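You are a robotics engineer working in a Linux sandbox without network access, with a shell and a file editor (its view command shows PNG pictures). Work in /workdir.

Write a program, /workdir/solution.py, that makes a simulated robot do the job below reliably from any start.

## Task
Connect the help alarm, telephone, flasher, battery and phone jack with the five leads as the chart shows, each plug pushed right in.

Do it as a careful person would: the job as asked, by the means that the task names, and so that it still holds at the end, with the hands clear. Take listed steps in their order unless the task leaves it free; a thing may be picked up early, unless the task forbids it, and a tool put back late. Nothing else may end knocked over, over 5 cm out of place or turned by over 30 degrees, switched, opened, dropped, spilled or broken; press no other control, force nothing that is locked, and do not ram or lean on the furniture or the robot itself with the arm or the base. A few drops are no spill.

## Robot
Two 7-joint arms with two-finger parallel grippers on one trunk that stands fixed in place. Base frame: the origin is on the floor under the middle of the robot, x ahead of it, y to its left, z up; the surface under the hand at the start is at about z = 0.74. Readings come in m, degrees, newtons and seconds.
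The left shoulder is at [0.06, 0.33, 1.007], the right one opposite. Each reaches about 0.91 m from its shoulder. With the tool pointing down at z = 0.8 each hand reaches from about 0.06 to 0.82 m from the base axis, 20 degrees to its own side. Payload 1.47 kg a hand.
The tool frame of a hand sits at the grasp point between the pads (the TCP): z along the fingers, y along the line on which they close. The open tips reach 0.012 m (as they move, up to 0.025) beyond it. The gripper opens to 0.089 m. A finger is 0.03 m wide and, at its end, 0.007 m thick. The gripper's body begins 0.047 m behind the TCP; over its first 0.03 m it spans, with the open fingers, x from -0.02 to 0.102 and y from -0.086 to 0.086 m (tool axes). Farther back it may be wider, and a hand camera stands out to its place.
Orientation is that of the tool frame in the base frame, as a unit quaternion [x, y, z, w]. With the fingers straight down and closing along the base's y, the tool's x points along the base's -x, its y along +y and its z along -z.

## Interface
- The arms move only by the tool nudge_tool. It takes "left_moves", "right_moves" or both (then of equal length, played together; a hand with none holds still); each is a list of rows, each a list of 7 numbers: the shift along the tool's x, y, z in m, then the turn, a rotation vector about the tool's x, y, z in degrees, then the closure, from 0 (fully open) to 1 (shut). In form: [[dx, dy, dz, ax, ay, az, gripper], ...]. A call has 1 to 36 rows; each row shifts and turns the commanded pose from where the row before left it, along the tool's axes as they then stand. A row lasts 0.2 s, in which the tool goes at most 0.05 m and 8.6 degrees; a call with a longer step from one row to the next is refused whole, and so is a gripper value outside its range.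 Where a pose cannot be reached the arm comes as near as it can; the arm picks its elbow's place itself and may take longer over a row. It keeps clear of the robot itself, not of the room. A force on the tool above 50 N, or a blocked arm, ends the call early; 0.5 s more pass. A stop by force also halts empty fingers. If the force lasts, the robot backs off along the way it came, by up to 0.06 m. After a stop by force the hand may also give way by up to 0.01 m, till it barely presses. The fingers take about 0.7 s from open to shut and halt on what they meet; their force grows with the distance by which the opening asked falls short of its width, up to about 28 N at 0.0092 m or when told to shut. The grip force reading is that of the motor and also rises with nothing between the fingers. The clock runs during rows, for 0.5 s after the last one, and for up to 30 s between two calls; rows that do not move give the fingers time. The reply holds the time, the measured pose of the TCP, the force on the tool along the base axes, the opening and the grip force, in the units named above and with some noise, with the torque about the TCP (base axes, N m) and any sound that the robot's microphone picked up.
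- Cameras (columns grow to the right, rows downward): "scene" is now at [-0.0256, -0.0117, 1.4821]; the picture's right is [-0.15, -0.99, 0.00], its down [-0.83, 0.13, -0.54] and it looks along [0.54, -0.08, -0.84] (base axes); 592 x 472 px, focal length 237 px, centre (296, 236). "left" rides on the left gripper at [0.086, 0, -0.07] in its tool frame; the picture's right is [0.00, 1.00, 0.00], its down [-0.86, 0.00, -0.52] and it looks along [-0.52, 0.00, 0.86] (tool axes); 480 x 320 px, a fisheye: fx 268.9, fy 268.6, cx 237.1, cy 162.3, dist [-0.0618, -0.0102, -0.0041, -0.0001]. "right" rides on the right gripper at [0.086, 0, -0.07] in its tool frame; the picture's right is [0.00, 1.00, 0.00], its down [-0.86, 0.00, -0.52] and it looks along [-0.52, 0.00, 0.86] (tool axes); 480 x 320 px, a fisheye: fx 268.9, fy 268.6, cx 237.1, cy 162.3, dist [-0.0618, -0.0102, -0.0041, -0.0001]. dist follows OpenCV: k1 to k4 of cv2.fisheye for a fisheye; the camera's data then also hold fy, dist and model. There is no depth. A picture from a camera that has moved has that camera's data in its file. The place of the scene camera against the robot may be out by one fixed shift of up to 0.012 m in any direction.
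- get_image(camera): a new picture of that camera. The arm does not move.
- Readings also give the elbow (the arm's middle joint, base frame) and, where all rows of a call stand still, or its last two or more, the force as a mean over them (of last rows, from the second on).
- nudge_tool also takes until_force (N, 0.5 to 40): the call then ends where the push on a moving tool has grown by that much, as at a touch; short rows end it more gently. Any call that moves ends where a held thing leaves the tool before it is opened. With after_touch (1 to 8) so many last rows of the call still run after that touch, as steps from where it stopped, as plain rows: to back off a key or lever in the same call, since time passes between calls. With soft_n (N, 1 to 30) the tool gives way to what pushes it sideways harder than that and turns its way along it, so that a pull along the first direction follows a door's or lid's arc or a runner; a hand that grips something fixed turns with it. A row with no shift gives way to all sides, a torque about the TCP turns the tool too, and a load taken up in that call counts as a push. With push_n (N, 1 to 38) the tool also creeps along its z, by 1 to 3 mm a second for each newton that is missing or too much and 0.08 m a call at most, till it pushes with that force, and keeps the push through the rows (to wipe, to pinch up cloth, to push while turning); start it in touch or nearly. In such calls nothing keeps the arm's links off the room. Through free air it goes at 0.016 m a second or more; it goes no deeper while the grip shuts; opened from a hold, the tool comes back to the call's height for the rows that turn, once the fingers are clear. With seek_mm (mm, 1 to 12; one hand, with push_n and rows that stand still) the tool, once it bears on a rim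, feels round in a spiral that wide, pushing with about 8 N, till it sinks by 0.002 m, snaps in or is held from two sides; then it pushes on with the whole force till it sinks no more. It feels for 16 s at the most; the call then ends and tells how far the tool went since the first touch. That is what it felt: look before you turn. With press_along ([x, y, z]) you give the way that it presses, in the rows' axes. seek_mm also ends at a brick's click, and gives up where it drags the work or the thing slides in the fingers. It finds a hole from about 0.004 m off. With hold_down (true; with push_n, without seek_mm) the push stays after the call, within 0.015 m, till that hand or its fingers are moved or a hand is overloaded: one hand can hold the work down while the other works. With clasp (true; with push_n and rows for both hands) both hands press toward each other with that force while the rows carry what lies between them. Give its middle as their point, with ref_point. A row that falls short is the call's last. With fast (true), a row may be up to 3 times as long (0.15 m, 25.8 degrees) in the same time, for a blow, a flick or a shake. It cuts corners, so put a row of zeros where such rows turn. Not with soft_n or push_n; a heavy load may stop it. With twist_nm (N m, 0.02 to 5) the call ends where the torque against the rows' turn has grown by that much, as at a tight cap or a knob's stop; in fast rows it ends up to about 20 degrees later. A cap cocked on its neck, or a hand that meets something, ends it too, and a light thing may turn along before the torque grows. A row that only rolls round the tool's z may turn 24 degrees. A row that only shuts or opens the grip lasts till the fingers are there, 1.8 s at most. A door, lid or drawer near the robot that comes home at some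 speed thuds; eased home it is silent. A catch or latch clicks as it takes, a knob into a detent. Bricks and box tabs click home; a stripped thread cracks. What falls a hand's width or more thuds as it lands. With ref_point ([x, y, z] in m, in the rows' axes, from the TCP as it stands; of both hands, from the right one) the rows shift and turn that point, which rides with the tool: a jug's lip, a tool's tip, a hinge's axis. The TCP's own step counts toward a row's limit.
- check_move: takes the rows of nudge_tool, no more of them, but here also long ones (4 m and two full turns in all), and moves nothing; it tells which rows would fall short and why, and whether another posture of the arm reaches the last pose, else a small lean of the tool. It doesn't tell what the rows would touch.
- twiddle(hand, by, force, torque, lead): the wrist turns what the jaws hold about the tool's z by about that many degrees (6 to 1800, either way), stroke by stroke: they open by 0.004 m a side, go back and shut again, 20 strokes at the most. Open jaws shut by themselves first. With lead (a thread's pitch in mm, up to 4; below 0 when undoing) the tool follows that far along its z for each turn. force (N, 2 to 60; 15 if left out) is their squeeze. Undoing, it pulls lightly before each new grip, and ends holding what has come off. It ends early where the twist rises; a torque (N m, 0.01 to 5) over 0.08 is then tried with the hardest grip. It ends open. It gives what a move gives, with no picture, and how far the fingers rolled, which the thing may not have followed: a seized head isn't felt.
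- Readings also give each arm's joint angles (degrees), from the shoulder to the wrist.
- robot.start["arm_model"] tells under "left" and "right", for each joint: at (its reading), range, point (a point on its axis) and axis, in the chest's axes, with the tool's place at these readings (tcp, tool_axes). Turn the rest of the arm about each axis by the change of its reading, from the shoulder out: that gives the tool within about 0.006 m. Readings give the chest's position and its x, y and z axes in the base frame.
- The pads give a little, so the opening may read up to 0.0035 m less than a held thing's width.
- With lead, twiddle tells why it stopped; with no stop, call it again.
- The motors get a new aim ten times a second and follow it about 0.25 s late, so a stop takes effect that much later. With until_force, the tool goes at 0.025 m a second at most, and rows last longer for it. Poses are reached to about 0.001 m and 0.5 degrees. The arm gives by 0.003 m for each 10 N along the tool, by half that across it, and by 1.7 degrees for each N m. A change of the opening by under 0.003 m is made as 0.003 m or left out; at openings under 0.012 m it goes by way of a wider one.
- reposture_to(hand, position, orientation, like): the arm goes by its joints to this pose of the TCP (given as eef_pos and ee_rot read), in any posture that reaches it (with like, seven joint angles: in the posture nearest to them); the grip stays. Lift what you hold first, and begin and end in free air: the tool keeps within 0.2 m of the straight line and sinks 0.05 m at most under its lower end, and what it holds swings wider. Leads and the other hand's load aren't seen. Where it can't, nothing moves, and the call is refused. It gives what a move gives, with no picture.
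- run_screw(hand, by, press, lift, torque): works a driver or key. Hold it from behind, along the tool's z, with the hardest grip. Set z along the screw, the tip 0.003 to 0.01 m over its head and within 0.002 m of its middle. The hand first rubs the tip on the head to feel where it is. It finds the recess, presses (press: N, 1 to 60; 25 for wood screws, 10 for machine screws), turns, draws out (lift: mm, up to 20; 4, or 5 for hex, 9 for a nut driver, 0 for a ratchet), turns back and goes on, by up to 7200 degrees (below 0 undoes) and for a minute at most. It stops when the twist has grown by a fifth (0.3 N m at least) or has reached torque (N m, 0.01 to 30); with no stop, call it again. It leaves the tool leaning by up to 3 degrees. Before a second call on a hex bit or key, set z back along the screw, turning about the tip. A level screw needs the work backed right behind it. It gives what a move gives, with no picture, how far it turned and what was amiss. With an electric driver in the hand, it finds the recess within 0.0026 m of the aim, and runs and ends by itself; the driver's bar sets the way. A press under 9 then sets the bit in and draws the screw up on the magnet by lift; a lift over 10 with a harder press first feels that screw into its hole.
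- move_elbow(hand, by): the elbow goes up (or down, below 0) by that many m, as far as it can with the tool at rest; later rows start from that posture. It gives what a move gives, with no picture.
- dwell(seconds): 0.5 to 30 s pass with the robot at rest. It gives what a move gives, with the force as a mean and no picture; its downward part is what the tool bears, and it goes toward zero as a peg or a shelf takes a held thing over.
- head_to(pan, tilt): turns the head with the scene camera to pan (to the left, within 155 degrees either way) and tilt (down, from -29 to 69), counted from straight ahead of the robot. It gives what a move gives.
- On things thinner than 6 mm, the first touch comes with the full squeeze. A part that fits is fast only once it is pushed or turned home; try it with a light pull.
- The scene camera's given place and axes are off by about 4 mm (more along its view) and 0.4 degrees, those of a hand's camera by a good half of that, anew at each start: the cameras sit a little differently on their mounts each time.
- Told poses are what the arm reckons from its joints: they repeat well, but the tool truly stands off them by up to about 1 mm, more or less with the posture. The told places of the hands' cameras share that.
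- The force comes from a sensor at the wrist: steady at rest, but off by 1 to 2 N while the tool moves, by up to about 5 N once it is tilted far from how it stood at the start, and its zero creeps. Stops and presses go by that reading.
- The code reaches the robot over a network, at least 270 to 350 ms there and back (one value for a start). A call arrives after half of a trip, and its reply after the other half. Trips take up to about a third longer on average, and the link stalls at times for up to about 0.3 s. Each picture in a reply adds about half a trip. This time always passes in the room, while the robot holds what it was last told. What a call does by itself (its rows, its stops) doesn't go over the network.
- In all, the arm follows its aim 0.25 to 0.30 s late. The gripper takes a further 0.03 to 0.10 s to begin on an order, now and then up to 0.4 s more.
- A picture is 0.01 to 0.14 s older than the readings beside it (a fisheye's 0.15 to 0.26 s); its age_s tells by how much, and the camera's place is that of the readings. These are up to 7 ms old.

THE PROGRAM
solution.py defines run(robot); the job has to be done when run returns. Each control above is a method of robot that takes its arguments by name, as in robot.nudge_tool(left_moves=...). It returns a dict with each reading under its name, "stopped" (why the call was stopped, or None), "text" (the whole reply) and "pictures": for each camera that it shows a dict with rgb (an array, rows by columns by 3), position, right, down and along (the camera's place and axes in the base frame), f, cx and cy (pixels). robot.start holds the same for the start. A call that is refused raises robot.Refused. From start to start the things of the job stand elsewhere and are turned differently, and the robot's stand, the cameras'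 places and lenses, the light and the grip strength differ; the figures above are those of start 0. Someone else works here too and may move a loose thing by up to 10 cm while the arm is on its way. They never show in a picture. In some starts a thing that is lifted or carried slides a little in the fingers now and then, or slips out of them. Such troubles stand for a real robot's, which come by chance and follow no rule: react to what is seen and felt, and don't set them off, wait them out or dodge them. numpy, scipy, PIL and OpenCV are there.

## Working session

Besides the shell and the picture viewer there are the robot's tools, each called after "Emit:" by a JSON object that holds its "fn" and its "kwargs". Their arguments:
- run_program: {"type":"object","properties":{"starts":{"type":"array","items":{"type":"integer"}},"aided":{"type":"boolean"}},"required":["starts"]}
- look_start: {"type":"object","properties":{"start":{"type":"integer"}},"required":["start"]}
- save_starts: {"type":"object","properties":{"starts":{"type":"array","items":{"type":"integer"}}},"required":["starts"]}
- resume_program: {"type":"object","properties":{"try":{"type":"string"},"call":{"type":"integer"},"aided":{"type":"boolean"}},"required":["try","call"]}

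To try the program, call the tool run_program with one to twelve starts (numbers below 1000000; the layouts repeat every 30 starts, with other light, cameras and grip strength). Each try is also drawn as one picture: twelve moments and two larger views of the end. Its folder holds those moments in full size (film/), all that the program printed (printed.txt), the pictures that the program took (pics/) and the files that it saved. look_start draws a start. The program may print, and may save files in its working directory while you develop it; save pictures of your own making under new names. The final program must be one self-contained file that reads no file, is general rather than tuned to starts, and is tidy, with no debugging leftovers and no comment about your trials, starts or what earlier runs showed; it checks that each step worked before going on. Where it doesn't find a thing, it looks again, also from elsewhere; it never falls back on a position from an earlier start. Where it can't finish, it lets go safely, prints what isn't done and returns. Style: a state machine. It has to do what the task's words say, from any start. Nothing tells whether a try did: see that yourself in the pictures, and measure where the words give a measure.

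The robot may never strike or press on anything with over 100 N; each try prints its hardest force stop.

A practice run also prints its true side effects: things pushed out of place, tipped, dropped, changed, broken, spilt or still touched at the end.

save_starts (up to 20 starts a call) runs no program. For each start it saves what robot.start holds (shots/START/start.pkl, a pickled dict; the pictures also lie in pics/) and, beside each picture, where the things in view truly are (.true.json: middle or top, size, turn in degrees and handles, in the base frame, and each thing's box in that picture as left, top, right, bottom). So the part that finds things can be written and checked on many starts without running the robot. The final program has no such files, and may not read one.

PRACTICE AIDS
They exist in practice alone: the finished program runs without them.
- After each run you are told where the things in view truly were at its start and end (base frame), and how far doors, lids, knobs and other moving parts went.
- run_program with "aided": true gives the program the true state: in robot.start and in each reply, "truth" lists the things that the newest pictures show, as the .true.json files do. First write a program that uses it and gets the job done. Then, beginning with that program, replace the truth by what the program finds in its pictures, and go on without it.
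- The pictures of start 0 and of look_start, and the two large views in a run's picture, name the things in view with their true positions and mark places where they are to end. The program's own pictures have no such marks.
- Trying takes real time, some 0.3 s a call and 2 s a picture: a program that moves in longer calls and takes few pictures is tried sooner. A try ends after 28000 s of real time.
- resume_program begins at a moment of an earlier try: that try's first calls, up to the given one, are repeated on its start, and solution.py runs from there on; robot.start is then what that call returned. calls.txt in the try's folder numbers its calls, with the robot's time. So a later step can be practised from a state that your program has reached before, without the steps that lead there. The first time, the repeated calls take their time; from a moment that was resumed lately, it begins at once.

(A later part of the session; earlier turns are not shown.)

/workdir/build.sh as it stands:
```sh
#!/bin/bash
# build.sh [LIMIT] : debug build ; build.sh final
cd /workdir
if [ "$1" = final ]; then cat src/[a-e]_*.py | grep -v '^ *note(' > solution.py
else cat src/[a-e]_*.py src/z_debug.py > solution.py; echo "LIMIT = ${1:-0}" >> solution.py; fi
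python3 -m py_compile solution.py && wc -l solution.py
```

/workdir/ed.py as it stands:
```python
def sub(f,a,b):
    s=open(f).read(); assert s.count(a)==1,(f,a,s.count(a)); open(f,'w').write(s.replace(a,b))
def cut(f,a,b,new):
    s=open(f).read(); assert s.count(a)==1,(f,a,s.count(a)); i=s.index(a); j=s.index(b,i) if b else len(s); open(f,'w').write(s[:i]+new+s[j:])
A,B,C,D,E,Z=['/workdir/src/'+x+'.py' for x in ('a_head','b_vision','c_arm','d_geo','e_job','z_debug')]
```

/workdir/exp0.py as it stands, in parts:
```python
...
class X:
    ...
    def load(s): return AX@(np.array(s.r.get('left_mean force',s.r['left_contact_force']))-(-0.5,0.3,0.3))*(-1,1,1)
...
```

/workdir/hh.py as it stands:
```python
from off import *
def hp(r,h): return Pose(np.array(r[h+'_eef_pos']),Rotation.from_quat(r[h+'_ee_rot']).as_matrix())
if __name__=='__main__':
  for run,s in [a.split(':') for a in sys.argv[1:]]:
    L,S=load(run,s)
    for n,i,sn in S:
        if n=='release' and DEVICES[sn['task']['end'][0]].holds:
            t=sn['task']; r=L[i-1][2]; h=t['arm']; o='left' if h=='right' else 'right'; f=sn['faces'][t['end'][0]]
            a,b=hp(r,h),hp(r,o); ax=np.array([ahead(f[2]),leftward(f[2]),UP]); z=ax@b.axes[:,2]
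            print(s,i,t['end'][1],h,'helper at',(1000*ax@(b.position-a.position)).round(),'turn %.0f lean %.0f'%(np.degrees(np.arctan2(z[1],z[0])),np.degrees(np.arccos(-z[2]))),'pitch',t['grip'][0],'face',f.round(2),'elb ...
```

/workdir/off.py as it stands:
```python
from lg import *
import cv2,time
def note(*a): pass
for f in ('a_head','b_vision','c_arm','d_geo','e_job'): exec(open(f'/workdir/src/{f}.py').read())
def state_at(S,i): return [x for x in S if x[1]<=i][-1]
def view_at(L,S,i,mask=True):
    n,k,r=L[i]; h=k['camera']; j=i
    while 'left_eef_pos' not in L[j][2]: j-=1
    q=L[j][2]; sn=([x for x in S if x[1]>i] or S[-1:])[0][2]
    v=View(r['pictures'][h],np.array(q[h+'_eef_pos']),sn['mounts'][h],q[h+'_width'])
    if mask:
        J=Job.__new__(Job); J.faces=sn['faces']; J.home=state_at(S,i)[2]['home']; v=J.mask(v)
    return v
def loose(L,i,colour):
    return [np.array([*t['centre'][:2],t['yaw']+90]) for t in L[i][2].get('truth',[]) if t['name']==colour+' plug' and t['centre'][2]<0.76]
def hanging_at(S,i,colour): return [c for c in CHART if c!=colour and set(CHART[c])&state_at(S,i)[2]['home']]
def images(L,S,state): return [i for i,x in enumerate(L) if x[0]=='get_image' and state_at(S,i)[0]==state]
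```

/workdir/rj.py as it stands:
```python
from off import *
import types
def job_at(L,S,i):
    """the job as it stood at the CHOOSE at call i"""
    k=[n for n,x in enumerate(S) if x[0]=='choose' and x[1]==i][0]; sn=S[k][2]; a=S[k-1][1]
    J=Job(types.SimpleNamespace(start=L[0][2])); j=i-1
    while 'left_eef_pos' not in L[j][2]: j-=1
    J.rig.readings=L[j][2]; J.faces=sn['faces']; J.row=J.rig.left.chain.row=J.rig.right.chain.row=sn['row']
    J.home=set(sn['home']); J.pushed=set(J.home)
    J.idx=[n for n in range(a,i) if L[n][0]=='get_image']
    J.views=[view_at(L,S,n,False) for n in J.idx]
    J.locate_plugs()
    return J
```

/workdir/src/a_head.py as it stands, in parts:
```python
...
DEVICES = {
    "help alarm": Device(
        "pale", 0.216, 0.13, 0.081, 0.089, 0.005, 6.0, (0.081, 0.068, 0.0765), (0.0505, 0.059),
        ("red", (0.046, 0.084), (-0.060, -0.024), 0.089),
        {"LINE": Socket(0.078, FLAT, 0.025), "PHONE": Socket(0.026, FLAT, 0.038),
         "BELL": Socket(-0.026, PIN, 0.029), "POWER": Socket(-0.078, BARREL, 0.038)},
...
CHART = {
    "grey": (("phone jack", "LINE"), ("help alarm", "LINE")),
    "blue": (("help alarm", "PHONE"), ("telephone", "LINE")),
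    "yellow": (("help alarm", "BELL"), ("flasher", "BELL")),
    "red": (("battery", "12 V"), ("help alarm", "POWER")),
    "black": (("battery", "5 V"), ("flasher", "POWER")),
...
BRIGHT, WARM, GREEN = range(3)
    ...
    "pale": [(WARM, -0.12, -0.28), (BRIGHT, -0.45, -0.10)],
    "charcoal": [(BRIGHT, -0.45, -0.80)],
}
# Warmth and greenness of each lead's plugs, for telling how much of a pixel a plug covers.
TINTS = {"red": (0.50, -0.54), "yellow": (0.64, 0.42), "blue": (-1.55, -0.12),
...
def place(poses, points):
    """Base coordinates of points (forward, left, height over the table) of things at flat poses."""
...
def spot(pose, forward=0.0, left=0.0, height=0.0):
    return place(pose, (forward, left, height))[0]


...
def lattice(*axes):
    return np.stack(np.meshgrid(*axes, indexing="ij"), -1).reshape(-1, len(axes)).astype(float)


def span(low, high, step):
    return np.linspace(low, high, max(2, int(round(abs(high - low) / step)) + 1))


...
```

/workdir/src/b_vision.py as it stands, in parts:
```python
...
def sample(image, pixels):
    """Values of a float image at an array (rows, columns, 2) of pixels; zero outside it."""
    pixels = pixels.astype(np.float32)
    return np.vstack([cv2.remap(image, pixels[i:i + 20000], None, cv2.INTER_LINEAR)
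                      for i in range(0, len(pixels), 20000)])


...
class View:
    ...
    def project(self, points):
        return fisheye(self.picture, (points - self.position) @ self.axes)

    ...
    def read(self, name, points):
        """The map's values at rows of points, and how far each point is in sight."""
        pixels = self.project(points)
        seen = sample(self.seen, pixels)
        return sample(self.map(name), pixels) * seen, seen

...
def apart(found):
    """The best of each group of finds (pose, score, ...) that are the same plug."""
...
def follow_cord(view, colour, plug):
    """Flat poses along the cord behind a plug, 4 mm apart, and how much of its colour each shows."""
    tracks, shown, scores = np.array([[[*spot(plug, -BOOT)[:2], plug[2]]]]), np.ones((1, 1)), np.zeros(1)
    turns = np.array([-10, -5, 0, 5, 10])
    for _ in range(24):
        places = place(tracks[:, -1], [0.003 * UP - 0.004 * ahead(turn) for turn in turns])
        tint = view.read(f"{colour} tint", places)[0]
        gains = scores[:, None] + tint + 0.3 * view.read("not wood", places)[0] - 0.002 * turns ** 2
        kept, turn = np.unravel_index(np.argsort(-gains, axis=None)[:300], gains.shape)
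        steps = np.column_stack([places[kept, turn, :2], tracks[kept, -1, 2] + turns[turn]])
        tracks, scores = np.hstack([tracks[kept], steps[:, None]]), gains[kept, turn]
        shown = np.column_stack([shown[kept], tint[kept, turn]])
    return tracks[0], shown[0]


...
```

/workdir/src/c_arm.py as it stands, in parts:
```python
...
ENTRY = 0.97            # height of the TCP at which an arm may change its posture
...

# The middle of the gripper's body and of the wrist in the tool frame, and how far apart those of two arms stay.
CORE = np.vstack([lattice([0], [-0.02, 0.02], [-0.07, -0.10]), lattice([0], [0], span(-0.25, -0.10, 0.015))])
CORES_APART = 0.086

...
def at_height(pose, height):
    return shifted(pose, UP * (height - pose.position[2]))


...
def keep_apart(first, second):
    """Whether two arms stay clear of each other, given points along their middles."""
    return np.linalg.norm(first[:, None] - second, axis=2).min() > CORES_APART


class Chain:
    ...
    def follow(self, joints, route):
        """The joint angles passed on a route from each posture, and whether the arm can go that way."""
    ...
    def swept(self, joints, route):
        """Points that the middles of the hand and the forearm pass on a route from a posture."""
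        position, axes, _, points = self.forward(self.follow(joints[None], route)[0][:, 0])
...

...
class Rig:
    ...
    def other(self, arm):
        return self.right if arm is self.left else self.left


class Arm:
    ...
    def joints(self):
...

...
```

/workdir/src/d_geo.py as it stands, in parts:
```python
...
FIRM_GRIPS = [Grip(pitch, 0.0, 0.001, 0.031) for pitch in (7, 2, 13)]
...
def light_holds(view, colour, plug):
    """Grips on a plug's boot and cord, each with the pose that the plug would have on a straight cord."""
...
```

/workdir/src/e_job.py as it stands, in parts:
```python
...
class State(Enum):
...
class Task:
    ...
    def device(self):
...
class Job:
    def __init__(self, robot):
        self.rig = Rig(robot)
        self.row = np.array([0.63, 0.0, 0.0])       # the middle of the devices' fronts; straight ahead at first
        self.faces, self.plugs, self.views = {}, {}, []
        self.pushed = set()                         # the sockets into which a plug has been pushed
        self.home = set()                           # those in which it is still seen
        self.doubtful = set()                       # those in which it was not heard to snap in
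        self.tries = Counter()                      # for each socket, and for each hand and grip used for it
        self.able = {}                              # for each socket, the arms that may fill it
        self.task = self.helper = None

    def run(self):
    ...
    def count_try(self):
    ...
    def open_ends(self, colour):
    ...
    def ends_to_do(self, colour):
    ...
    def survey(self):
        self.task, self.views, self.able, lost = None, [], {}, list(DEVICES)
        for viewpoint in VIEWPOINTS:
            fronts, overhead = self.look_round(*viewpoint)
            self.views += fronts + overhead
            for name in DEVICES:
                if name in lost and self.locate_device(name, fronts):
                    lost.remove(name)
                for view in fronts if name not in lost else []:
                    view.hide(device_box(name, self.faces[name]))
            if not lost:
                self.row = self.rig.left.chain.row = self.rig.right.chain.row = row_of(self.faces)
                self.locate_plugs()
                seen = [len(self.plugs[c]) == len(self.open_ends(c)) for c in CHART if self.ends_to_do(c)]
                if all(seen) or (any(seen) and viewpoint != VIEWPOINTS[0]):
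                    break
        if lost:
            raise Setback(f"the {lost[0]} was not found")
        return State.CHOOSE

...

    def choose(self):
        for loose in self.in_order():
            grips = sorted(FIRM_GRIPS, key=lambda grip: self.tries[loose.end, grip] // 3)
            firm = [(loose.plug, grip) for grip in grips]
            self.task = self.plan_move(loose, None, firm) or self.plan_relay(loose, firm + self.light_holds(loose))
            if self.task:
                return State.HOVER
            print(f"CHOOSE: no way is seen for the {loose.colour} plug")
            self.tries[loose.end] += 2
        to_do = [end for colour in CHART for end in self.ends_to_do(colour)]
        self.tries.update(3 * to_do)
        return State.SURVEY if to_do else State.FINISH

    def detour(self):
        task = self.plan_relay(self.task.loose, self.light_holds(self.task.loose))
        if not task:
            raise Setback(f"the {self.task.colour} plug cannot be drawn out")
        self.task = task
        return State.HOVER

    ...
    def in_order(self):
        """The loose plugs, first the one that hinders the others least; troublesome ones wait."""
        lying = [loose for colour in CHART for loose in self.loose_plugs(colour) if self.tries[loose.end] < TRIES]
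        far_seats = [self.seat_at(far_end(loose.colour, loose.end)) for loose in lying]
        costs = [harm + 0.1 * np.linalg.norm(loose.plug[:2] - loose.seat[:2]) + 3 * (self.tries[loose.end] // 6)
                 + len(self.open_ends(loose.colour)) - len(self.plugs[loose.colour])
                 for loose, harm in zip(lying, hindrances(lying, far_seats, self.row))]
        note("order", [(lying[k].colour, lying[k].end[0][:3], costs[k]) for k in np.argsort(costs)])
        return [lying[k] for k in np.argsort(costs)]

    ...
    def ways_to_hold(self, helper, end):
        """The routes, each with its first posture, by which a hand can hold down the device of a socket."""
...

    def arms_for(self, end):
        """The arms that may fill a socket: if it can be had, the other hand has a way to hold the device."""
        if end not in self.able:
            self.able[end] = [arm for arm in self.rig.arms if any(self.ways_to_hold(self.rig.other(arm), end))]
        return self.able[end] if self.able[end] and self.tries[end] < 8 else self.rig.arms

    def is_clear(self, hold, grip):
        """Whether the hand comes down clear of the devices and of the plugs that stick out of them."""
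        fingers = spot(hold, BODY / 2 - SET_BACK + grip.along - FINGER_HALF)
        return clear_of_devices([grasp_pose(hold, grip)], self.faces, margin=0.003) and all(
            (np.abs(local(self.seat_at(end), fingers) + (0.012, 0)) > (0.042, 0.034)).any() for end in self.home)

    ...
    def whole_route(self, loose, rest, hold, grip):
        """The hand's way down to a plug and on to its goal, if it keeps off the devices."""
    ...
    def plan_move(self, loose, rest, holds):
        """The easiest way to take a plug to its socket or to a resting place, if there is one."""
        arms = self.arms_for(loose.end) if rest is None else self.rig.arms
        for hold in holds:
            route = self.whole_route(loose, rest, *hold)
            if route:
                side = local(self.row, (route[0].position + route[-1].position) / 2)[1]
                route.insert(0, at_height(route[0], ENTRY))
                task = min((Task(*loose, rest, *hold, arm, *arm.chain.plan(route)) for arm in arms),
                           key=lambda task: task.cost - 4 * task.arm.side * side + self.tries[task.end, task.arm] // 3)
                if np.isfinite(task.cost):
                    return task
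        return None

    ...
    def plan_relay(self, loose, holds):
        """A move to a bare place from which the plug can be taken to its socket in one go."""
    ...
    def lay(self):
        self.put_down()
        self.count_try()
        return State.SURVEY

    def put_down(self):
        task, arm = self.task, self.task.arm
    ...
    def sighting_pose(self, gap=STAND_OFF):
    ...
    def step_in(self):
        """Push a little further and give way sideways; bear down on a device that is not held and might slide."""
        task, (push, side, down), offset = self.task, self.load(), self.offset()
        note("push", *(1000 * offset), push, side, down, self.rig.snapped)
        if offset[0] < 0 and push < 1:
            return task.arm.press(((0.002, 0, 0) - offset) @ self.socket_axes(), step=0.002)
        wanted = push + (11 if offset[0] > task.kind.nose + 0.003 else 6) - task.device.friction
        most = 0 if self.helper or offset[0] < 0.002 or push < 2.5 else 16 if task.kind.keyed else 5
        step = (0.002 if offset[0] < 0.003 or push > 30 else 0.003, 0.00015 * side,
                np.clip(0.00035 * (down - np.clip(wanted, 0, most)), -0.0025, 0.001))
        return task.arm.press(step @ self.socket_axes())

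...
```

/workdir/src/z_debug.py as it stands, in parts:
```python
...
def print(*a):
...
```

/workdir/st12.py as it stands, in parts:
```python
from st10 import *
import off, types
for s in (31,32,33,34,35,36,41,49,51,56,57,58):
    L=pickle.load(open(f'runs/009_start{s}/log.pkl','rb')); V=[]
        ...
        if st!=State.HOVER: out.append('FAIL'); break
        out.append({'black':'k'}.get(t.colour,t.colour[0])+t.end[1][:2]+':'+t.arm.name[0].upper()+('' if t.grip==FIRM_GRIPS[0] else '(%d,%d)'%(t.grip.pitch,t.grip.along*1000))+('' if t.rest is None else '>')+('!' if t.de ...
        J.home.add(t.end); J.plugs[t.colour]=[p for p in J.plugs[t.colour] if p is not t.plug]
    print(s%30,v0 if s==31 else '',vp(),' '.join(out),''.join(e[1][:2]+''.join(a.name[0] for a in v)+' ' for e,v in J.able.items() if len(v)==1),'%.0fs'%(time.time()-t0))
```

```bash
cd /workdir && cat > ev16.py <<'EOF'
from rj import *
for s,i in ((37,378),(38,None),(39,None),(40,None),(42,None),(86,None)):
    L,S=load(15,s); i=i or [x[1] for x in S if x[0]=='choose'][0]
    J=job_at(L,S,i)
    for c in ('black','red','blue'):
        for p in J.plugs[c][:2 if c=='black' else 1]:
            vs=sorted(zip(J.views,J.idx),key=lambda x:np.linalg.norm(x[0].position-spot(p)))[:2 if c=='black' else 1]
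            for v,n in vs:
                cord,shown=follow_cord(v,c,p); t=sample(v.tone,v.project(place(cord,[0,0,0.003])))[:,0]
                print(s,n,c,'d %.2f'%np.linalg.norm(v.position-spot(p)),''.join('%d'%min(9,10*x) for x in shown),'B',t[2::5,0].round(1),'W',t[2::5,1].round(1),'G',t[2::5,2].round(1))
EOF
python3 ev16.py
```

```text
37 365 black d 0.39 9010220000003342201120003 B [-0.6 -0.6 -0.8 -0.7  0.5] W [-0.1  0.3 -0.2 -0.1  0.3] G [-0.  -0.2 -0.1 -0.   0.3]
37 368 black d 0.40 9455653000025332002460002 B [-0.4 -0.5 -0.6 -0.5  0.2] W [-0.3  0.2 -0.3 -0.1  0.3] G [-0.1 -0.3 -0.1 -0.   0.3]
37 366 blue d 0.32 9899999000000000000000000 B [-0.1  0.   0.   0.   0. ] W [-1.2  0.   0.   0.   0. ] G [-0.1  0.   0.   0.   0. ]
38 5 black d 0.33 9300126896600000000000000 B [-0.8 -0.7  0.   0.   0. ] W [-0.1 -0.4  0.   0.   0. ] G [ 0.1 -0.1  0.   0.   0. ]
38 8 black d 0.35 9100114455334456523433242 B [-0.6 -0.6 -0.6 -0.7 -0.8] W [-0.1 -0.2 -0.3 -0.2 -0.2] G [ 0.  -0.1 -0.  -0.  -0.1]
38 5 black d 0.33 9999887000000000000000000 B [-0.5  0.   0.   0.   0. ] W [-0.5  0.   0.   0.   0. ] G [-0.1  0.   0.   0.   0. ]
38 8 black d 0.36 9655545444334334343434534 B [-0.5 -0.7 -0.6 -0.4 -0.8] W [-0.3 -0.2 -0.3 -0.3 -0.3] G [-0.1 -0.1 -0.  -0.  -0.1]
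38 5 red d 0.38 9887898889988998987899999 B [-0.4 -0.3 -0.3 -0.3 -0.3] W [0.5 0.5 0.5 0.5 0.5] G [-0.3 -0.4 -0.3 -0.3 -0.4]
38 4 blue d 0.31 9000000000000000000000000 B [0. 0. 0. 0. 0.] W [0. 0. 0. 0. 0.] G [0. 0. 0. 0. 0.]
39 3 black d 0.40 9333333100001133334210233 B [-0.7 -0.7 -0.6 -0.6 -0.7] W [-0.2 -0.1 -0.1 -0.2 -0.2] G [-0.  -0.  -0.  -0.  -0.1]
39 6 black d 0.42 9434334432111223322222233 B [-0.6 -0.5 -0.4 -0.6 -0.7] W [-0.2 -0.3 -0.1 -0.2 -0.2] G [-0.1 -0.1 -0.  -0.  -0.1]
39 3 black d 0.43 9432110220000000000000000 B [-0.5 -0.6 -0.7 -0.7 -0.7] W [-0.2 -0.1 -0.1 -0.1 -0. ] G [-0.  -0.1 -0.  -0.  -0. ]
39 4 black d 0.43 9334343101025334232112353 B [-0.4 -0.6 -0.7 -0.5 -0.5] W [-0.2 -0.1 -0.3 -0.2 -0.2] G [-0.1 -0.  -0.1 -0.1 -0.1]
39 4 red d 0.39 9989999899999999999999999 B [-0.5 -0.2 -0.3 -0.3 -0.3] W [0.4 0.4 0.5 0.6 0.6] G [-0.4 -0.4 -0.5 -0.4 -0.4]
39 4 blue d 0.38 9888899898889888888899999 B [-0.1 -0.1 -0.3 -0.3 -0.1] W [-1.1 -1.2 -1.2 -1.2 -1.3] G [-0.2 -0.1 -0.2 -0.2 -0.1]
40 4 black d 0.35 9545451203443355222587600 B [-0.7 -0.7 -0.7 -0.7 -0.6] W [-0.3 -0.2 -0.2 -0.2 -0.3] G [-0.  -0.  -0.1 -0.  -0.1]
40 7 black d 0.37 9776656323221234333434335 B [-0.5 -0.8 -0.6 -0.5 -0.6] W [-0.4 -0.2 -0.1 -0.2 -0.2] G [-0.1 -0.1 -0.  -0.1 -0. ]
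40 4 black d 0.36 9434425673332103431223211 B [-0.5 -0.5 -0.6 -0.6 -0.5] W [-0.2 -0.3 -0.2 -0.2 -0.2] G [-0.  -0.1 -0.1 -0.  -0. ]
40 7 black d 0.38 9111235534332001210000011 B [-0.7 -0.6 -0.5 -0.6 -0.7] W [-0.1 -0.3 -0.2 -0.1 -0.1] G [-0.  -0.1 -0.  -0.  -0. ]
40 5 red d 0.37 9678887887667776667777766 B [-0.2 -0.2 -0.2 -0.3 -0.4] W [0.4 0.4 0.4 0.4 0.4] G [-0.3 -0.4 -0.4 -0.3 -0.3]
40 5 blue d 0.35 9877889998000000000000000 B [-0.1 -0.1  0.   0.   0. ] W [-1.1 -1.2  0.   0.   0. ] G [-0.2 -0.2  0.   0.   0. ]
42 4 black d 0.38 9665567432134333322434133 B [-0.7 -0.6 -0.6 -0.8 -0.8] W [-0.3 -0.3 -0.2 -0.2 -0.2] G [-0.1 -0.1 -0.  -0.  -0. ]
42 7 black d 0.39 9623335432223311233343121 B [-0.7 -0.7 -0.5 -0.6 -0.8] W [-0.2 -0.2 -0.2 -0.2 -0.2] G [-0.  -0.1 -0.  -0.1 -0. ]
42 4 black d 0.38 9543544766430143688644424 B [-0.6 -0.6 -0.8 -0.6 -0.6] W [-0.3 -0.4 -0.1 -0.4 -0.3] G [-0.  -0.1 -0.  -0.1 -0.1]
42 7 black d 0.40 9423223563312223444542332 B [-0.6 -0.5 -0.5 -0.6 -0.6] W [-0.2 -0.3 -0.2 -0.2 -0.2] G [-0.  -0.1 -0.  -0.1 -0.1]
42 5 red d 0.41 9778898999999998899889998 B [-0.4 -0.5 -0.2 -0.4 -0.3] W [0.5 0.5 0.4 0.5 0.4] G [-0.3 -0.4 -0.4 -0.4 -0.4]
42 5 blue d 0.43 9777777676656677776777777 B [ 0.  -0.2 -0.3 -0.2 -0.4] W [-1.1 -0.9 -0.9 -1.  -1. ] G [-0.2 -0.2 -0.2 -0.1 -0.1]
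86 5 black d 0.31 9000000000000000000000000 B [0. 0. 0. 0. 0.] W [0. 0. 0. 0. 0.] G [0. 0. 0. 0. 0.]
86 8 black d 0.34 9776552000000000000000000 B [-0.5  0.   0.   0.   0. ] W [-0.4  0.   0.   0.   0. ] G [-0.  0.  0.  0.  0.]
86 4 black d 0.33 9000000000000000000000000 B [0. 0. 0. 0. 0.] W [0. 0. 0. 0. 0.] G [0. 0. 0. 0. 0.]
86 7 black d 0.36 9999999000000000000000000 B [-0.3  0.   0.   0.   0. ] W [-0.8  0.   0.   0.   0. ] G [-0.2  0.   0.   0.   0. ]
86 5 red d 0.32 9000000000000000000000000 B [0. 0. 0. 0. 0.] W [0. 0. 0. 0. 0.] G [0. 0. 0. 0. 0.]
86 4 blue d 0.34 9999999999999000000000000 B [-0.1  0.  -0.   0.   0. ] W [-1.3 -1.4 -1.3  0.   0. ] G [-0.2 -0.2 -0.2  0.   0. ]
```

```bash
cd /workdir && python3 - <<'EOF'
from ed import *
sub(A,'''    "charcoal": [(BRIGHT, -0.45, -0.80)],
''','''    "charcoal": [(BRIGHT, -0.45, -0.80)],
    "sooty": [(BRIGHT, -0.15, -0.60), (WARM, -1.00, -0.70), (GREEN, -0.30, -0.15)],
''')
sub(B,'''        tint = view.read(f"{colour} tint", places)[0]
''','''        tint = view.read("sooty" if colour == "black" else f"{colour} tint", places)[0]
''')
EOF
cat > ev16.py <<'EOF'
from rj import *
T=[]
for s,i in ((37,378),(38,None),(39,None),(40,None),(42,None),(86,None)):
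    L,S=load(15,s); i=i or [x[1] for x in S if x[0]=='choose'][0]
    J=job_at(L,S,i); c='black'
    for p in J.plugs[c]:
        vs=sorted(J.views,key=lambda v:np.linalg.norm(v.position-spot(p)))
        v=max(vs,key=lambda v:len(light_holds(v,c,p)))
        cord,shown=follow_cord(v,c,p)
        print(s,''.join('%d'%min(9,10*x) for x in shown),len(light_holds(v,c,p)))
        px=v.project(place(cord,[0,0,0.003]))[:,0]; m=px.mean(0).astype(int)
        im=cv2.resize(np.ascontiguousarray(v.picture['rgb']),None,fx=3,fy=3,interpolation=cv2.INTER_CUBIC)
        for q in px[::2]: cv2.circle(im,tuple((3*q+1).round().astype(int)),1,(0,255,0),-1)
        im=np.pad(im,((200,200),(200,200),(0,0))); T.append(im[3*m[1]+50:3*m[1]+350,3*m[0]+50:3*m[0]+350])
T+=[0*T[0]]*(12-len(T))
cv2.imwrite('v/a.png',np.vstack([np.hstack(T[k:k+4]) for k in (0,4,8)])[...,::-1])
EOF
python3 ev16.py
```

```text
37 9799999500099999999992099 6
38 9999999999999999999999999 6
38 9999999999999999999999999 6
39 9999899999999999999999999 6
39 9999999999999999999999999 6
40 9999999999999999999999900 6
40 9889998879999999999999997 6
42 9999999999999999999999999 6
42 9999789999999999999999999 6
86 9888993000000000000000000 2
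86 9000000000000000000000000 1Traceback (most recent call last):
  File "/workdir/ev16.py", line 16, in <module>
    cv2.imwrite('v/a.png',np.vstack([np.hstack(T[k:k+4]) for k in (0,4,8)])[...,::-1])
                                     ~~~~~~~~~^^^^^^^^^^
    return _nx.concatenate(arrs, 1, dtype=dtype, casting=casting)
           ~~~~~~~~~~~~~~~^^^^^^^^^^^^^^^^^^^^^^^^^^^^^^^^^^^^^^^
ValueError: all the input array dimensions except for the concatenation axis must match exactly, but along dimension 0, the array at index 0 has size 300 and the array at index 2 has size 0
```

View /workdir/v/a.png

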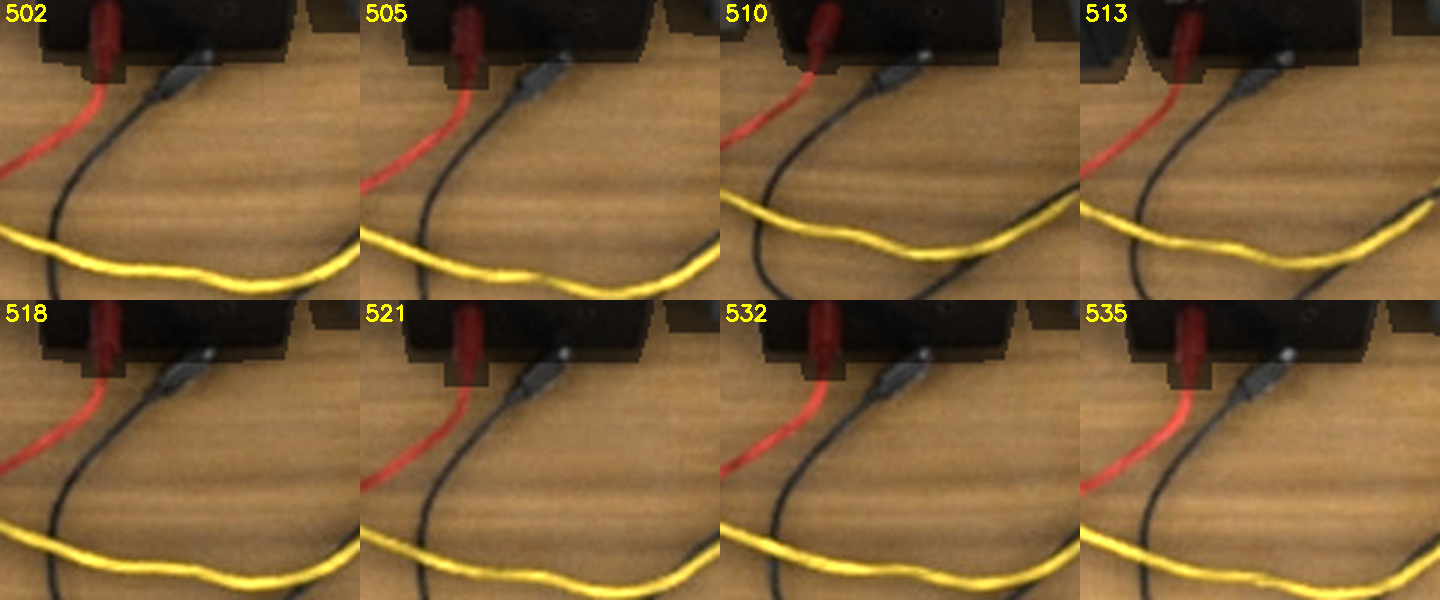

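```bash
cd /workdir && python3 - <<'EOF'
from ed import *
cut(E,'''    def choose(self):
''','''    def detour(self):''','''    def choose(self):
        for loose in self.in_order():
            grips = sorted(FIRM_GRIPS, key=lambda grip: self.tries[loose.end, grip] // 3)
            firm = [(loose.plug, grip) for grip in grips]
            for self.fillers in self.arms_for(loose.end):
                self.task = self.plan_move(loose, None, firm) or self.plan_relay(loose, firm + self.light_holds(loose))
                if self.task:
                    return State.HOVER
            print(f"CHOOSE: no way is seen for the {loose.colour} plug")
        to_do = [end for colour in CHART for end in self.ends_to_do(colour)]
        self.tries.update(2 * to_do)
        return State.SURVEY if to_do else State.FINISH

''')
cut(E,'''    def arms_for(self, end):
''','''    def is_clear(''','''    def arms_for(self, end):
        """The arms that may fill a socket: first the one that leaves the other a way to hold the device."""
        helped = [arm for arm in self.rig.arms if any(self.ways_to_hold(self.rig.other(arm), end))]
        return [helped, self.rig.arms] if len(helped) == 1 and self.tries[end] < 8 else [self.rig.arms]

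''')
sub(E,'''        arms = self.arms_for(loose.end) if rest is None else self.rig.arms
''','''        arms = self.fillers if rest is None else self.rig.arms
''')
sub(E,'''        self.able = {}                              # for each socket, the arms that may fill it
        self.task = self.helper = None
''','''        self.fillers = self.rig.arms                # the arms that may fill the socket in question
        self.laid = None                            # the socket whose plug was last laid ready
        self.task = self.helper = None
''')
sub(E,'''        self.task, self.views, self.able, lost = None, [], {}, list(DEVICES)
''','''        self.task, self.views, lost = None, [], list(DEVICES)
''')
sub(E,'''                 + len(self.open_ends(loose.colour)) - len(self.plugs[loose.colour])
''','''                 + len(self.open_ends(loose.colour)) - len(self.plugs[loose.colour]) - (loose.end == self.laid)
''')
sub(E,'''        self.put_down()
        self.count_try()
        return State.SURVEY
''','''        self.put_down()
        self.count_try()
        self.laid = self.task.end
        return State.SURVEY
''')
EOF
cat hh2.py | head -40; cat pk.py; cat nt.py; cat rel.py
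```

```text
from hh import *
st=pickle.load(open('shots/0/start.pkl','rb'))
CH={h:Chain(st['arm_model'][h],np.array(st['chest position']),s) for h,s in (('left',1),('right',-1))}
def pts(ch,q):
    turn,shift=np.eye(3),np.zeros(3); P=[]
    for point,axis,a in zip(ch.points,ch.axes,q-ch.zero):
        P.append(turn@point+shift); turn=turn@Rotation.from_rotvec(a*axis).as_matrix(); shift=P[-1]-turn@point
    pos=turn@ch.tcp+shift; ax=turn@ch.tool; z=ax[:,2]
    return {'body':pos+lattice([0],[-.02,.02],[-.07,-.10])@ax.T,'axis':np.linspace(pos-.1*z,pos-.25*z,8),'wrist':np.linspace(pos-.25*z,P[5],4),'fore':np.linspace(P[5],P[3],14),'cam':(pos+ax@[.07,0,-.085])[None]}
if __name__=='__main__':
  for s in (88,92,34):
    L,S=load(14,s)
    for n,i,sn in S:
        if n=='release' and DEVICES[sn['task']['end'][0]].holds:
            out=[]
            for j in ([302,303] if i==306 else [])+[i-1,i+1]:
                r=L[j][2]; a,b=[pts(CH[h],np.radians(r[h+'_joint angles'])) for h in CH]
                d=sorted((round(1000*np.linalg.norm(p[:,None]-q,axis=2).min()),k+'-'+l) for k,p in a.items() for l,q in b.items()); out.append(d[0])
            print(s,i,out)
import glob,re,sys
R={}
for f in sorted(glob.glob('runs/*/notes.txt')):
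    if int(f[5:8])<int(sys.argv[1]): continue
    best=None
    for l in open(f):
        w=l.split()
        if w[:1]==['HOVER']: best=None
        if w[1:2]==['push'] and len(w)==9:
            if w[8]=='False': best=w
            elif best: best=best+['ok']
        m=re.search(r'the (\w+) plug is in (.*) of the (.*)',l)
        if m and best: R.setdefault((m.group(3)[:7],m.group(2)),[]).append((round(float(best[5])),round(float(best[7])),'' if len(best)>9 else '!'))
for k in sorted(R): print(k,' '.join('%d@%d%s'%x for x in sorted(R[k])))
import sys,glob,re
def show(run,start,a=0,b=10**9,skip=('face','plugs')):
    f=glob.glob(f'/workdir/runs/{int(run):03d}_start{start}*')[0]+'/notes.txt'
    last=None;pushes=[]
    def flush():
        if pushes:
            print('    push',' | '.join(pushes)); pushes.clear()
    for l in open(f):
        l=l.rstrip()
        m=re.match(r'\s+(\d+) (\S+)',l); k=re.match(r'(\w+) call (\d+)',l)
        i=int(m.group(1)) if m else int(k.group(2)) if k else a
        if not a<=i<=b: continue
        if m and m.group(2) in skip: continue
        if m and m.group(2)=='push':
            v=l.split()[2:]; pushes.append('%.1f:%.0f,%.0f,%.0f%s'%(float(v[0]),float(v[3]),float(v[4]),float(v[5]),'*' if v[6]=='True' else '')); continue
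        if m and m.group(2)=='!' and 'snap' in l and 'None' in l: continue
        if k and k.group(1) in('CHOOSE','CARRY','PUSH','RELEASE','PICK','ALIGN','SEAT'): continue
        flush(); print(re.sub(r"stopped in row (\d+) \((\w)\w+ hand\): the force on the tool (changed|passed its limit at \d+).*",r"[row \1 \2 \3]",l)[:230])
    flush()
if __name__=='__main__':
    A=sys.argv; show(A[1],A[2],int(A[3]) if len(A)>3 else 0,int(A[4]) if len(A)>4 else 10**9,() if len(A)>5 else ('face','plugs','hole'))
from lg import *
exec(open('src/a_head.py').read())
def rel(L,i,dev,colour):
    T=L[i][2].get('truth',[])
    d=[t for t in T if t['name'].startswith(dev)]; P=[t for t in T if t['name']==colour+' plug']
    if not d: return None
    d=d[0]; D=DEVICES[dev]
    yaw=d['yaw']+90
    if abs(wrap(yaw))>90: yaw=wrap(yaw+180)
    face=np.array([*(np.array(d['centre'])-ahead(yaw)*D.depth/2)[:2],yaw])
    return face,[(np.round(local(face,p['centre'])*1000,1),round(p['centre'][2],4),round(wrap(p['yaw']+90-yaw),1)) for p in P]
if __name__=='__main__':
    L,S=load(*sys.argv[1:3])
    for i in eval(sys.argv[3]): print(i,L[i][0][:5],rel(L,i,sys.argv[4],sys.argv[5]))
```

```bash
cd /workdir && python3 - <<'EOF'
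from ed import *
sub(E,'''            for self.fillers in self.arms_for(loose.end):
''','''            for arms in self.arms_for(loose.end):
                self.fillers = arms
''')
EOF
cat > pk2.py <<'EOF'
import glob,re,sys,numpy as np
R=[]
for f in sorted(glob.glob('runs/*/notes.txt')):
    if not int(sys.argv[1])<=int(f[5:8])<=int(sys.argv[-1]): continue
    for l in open(f):
        w=l.split()
        if w[:1]==['HOVER']: held='flasher' in l or 'jack' in l; s=1 if ' left ' in l else -1
        if w[:1]==['HOLD']: held=True
        if 'found no hold' in l: held=False
        if w[1:2]==['push'] and len(w)==9 and w[8]=='False' and held: R.append([float(w[5]),s*float(w[6]),float(w[7]),float(w[4])])
R=np.array(R)
for a in range(2,36,4):
    m=R[(R[:,0]>=a)&(R[:,0]<a+4)]
    if len(m): print(a,len(m),'side',np.percentile(m[:,1],[10,50,90]).round(1),'down',np.percentile(m[:,2],[10,50,90]).round(1),'height',np.percentile(m[:,3],[10,50,90]).round(1))
EOF
python3 pk2.py 15 20; python3 pk.py 15
```

```text
2 106 side [-0.5  0.5  2. ] down [-0.7  0.3  1.4] height [-0.7 -0.2  0.2]
6 88 side [-1.4  1.   2.7] down [0.6 1.7 2.9] height [-0.6 -0.1  0.5]
10 61 side [-0.3  1.7  3.5] down [1.4 2.4 3.6] height [-0.4  0.   0.4]
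14 31 side [-0.7  2.   4.7] down [1.3 2.6 4.3] height [-0.3  0.1  0.4]
18 15 side [-2.5  1.   4.9] down [1.  3.3 4.7] height [-0.7  0.3  1. ]
22 6 side [-2.1 -1.2 -0.2] down [1.9 3.6 4.9] height [-1.1 -0.4  1.6]
('battery', '12 V') 8@2 10@3 12@3 15@2 20@4
('battery', '5 V') 9@2 10@2 13@1 13@2 14@2
('flasher', 'BELL') 8@0 11@2 12@1 12@2 14@1 21@3
('flasher', 'POWER') 8@0 13@2 16@2 16@4 17@3 18@3
('help al', 'BELL') 12@1 12@2 13@2 14@3 16@4 18@2
('help al', 'LINE') 8@2 9@0 10@1 14@2 22@5 23@2
('help al', 'PHONE') 10@2 11@1 11@2 14@2 15@1 16@1
('help al', 'POWER') 13@2 16@2 17@3 19@-1 19@3 20@3
('phone j', 'LINE') 8@1 10@2 13@4 15@1 18@2 23@2
('telepho', 'LINE') 8@3 8@4 9@4 14@9 15@2 15@9 15@14!
```

```bash
cd /workdir && python3 - <<'EOF'
from ed import *
sub(E,'0.00015 * side','0.0002 * side')
sub(E,'-0.0025, 0.001))','-0.0025, 0.0015))')
s=open('st12.py').read()
s=s.replace("""+('!' if t.device.holds and not J.able.get(t.end) else ''))""","""+('!' if t.device.holds and t.rest is None and not nways(J,t) else ''))""").replace(""",''.join(e[1][:2]+''.join(a.name[0] for a in v)+' ' for e,v in J.able.items() if len(v)==1)""","")
s=s.replace("import off, types\n","""import off, types,sys
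if len(sys.argv)>1: off.CORE=np.vstack([off.CORE,[.07,0,-.085]])
def nways(J,t):
    route=J.whole_route(t.loose,None,t.hold,t.grip); route.insert(0,at_height(route[0],ENTRY))
    q=t.arm.chain.follow(t.joints[None],route[:-1])[0][-1,0]; h=J.rig.other(t.arm)
    pl=t.arm.chain.swept(q,[route[-2],J.sighting_pose(0)])
    return any(keep_apart(pl,h.chain.swept(j,r)) for r,j in J.ways_to_hold(h,t.end))
""")
open('st12.py','w').write(s)
EOF
export OMP_NUM_THREADS=1; python3 st12.py > o1.txt 2>&1 & python3 st12.py cam > o2.txt 2>&1; wait; cat o1.txt; echo; cat o2.txt
```

```text
1 00000000 00000000 gLI:L k5 :R r12:R rPO:R kPO:R yBE:R yBE:R bPH:L gLI:L(2,0)> bLI:L 8s
2  00000000 gLI:L yBE:R k5 :R r12:R rPO:R bPH:L(2,0) bLI:L gLI:L kPO:R yBE:R 2s
3  00000000 gLI:L yBE:R kPO:R k5 :R r12:R rPO:R yBE:R bPH:L bLI:L gLI:L 3s
4  00000000 yBE:R gLI:L kPO:R r12:R yBE:R k5 :R rPO:R bPH:L bLI:L> gLI:L 14s
5  00000000 gLI:L yBE:R r12:R yBE:R kPO:R k5 :R rPO:R bPH:L bLI:L gLI:L(2,0) 2s
6  00000000 bLI:L yBE:R(2,0) kPO:R k5 :R r12:R rPO:R bPH:L gLI:L gLI:L yBE:R 2s
11  00000000 yBE:R kPO:R k5 :R r12:R yBE:L rPO:L gLI:L bPH:L gLI:L(2,0) bLI:L 2s
19  00000000 yBE:R k5 :R kPO:R r12:R yBE:R rPO:R gLI:L gLI:L bPH:L bLI:L 2s
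21  00000000 k5 :R r12:R rPO:R gLI:L yBE:R yBE:R kPO:R bPH:L(13,0) bLI:L gLI:L 3s
26  00000000 yBE:R kPO:R k5 :R gLI:R(2,0)> bLI:L gLI:L r12:R rPO:L bPH:L yBE:R 4s
27  00000000 yBE:R kPO:R k5 :R r12:R gLI:L rPO:L yBE:R bPH:L> bLI:L(2,0) gLI:L 5s
28  00000000 gLI:L r12:R yBE:R kPO:R(13,0) k5 :R rPO:R yBE:R(0,-48)> bPH:L bLI:L gLI:L 7s

1 00000000 00000000 gLI:L k5 :R r12:R rPO:R kPO:R yBE:R yBE:R bPH:L gLI:L(2,0)> bLI:L 8s
2  00000000 gLI:L yBE:R k5 :R r12:R rPO:R bPH:L(2,0) bLI:L gLI:L kPO:R yBE:R 2s
3  00000000 gLI:L yBE:R kPO:R k5 :R r12:R rPO:R yBE:R bPH:L bLI:L gLI:L 3s
4  00000000 yBE:R gLI:L kPO:R r12:R yBE:R k5 :R rPO:R bPH:L bLI:L> gLI:L 14s
5  00000000 gLI:L yBE:R r12:R yBE:R kPO:R k5 :R rPO:R bPH:L bLI:L gLI:L(2,0) 2s
6  00000000 bLI:L yBE:R(2,0) kPO:R k5 :R r12:R rPO:R bPH:L gLI:L gLI:L yBE:R 2s
11  00000000 yBE:R kPO:R k5 :R r12:R yBE:L rPO:L gLI:L bPH:L gLI:L(2,0) bLI:L 2s
19  00000000 yBE:R k5 :R kPO:R r12:R yBE:R rPO:R gLI:L gLI:L bPH:L bLI:L 2s
21  00000000 k5 :R r12:R rPO:R gLI:L yBE:R yBE:R kPO:R bPH:L(13,0) bLI:L gLI:L 3s
26  00000000 yBE:R kPO:R k5 :R gLI:R(2,0)> bLI:L gLI:L r12:R rPO:L bPH:L yBE:R 4s
27  00000000 yBE:R kPO:R k5 :R r12:R gLI:L rPO:L yBE:R bPH:L> bLI:L(2,0) gLI:L 5s
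28  00000000 gLI:L r12:R yBE:R kPO:R(13,0) k5 :R rPO:R yBE:R(0,-48)> bPH:L bLI:L gLI:L 7s
```

```bash
cd /workdir && python3 - <<'EOF'
from ed import *
cut(C,'# The middle of the gripper','CORES_APART = ','''# The middles of the gripper's body, the camera and the wrist in the tool frame; those of two arms stay so far apart.
CORE = np.vstack([lattice([0], [-0.02, 0.02], [-0.07, -0.10]), (0.07, 0, -0.085),
                  lattice([0], [0], span(-0.25, -0.10, 0.015))])
''')
EOF
export OMP_NUM_THREADS=1; python3 st12.py | grep -c '!'; ./build.sh 0; rm -rf bak/src_021; cp -r src bak/src_021
```

```text
0
1837 solution.py
```

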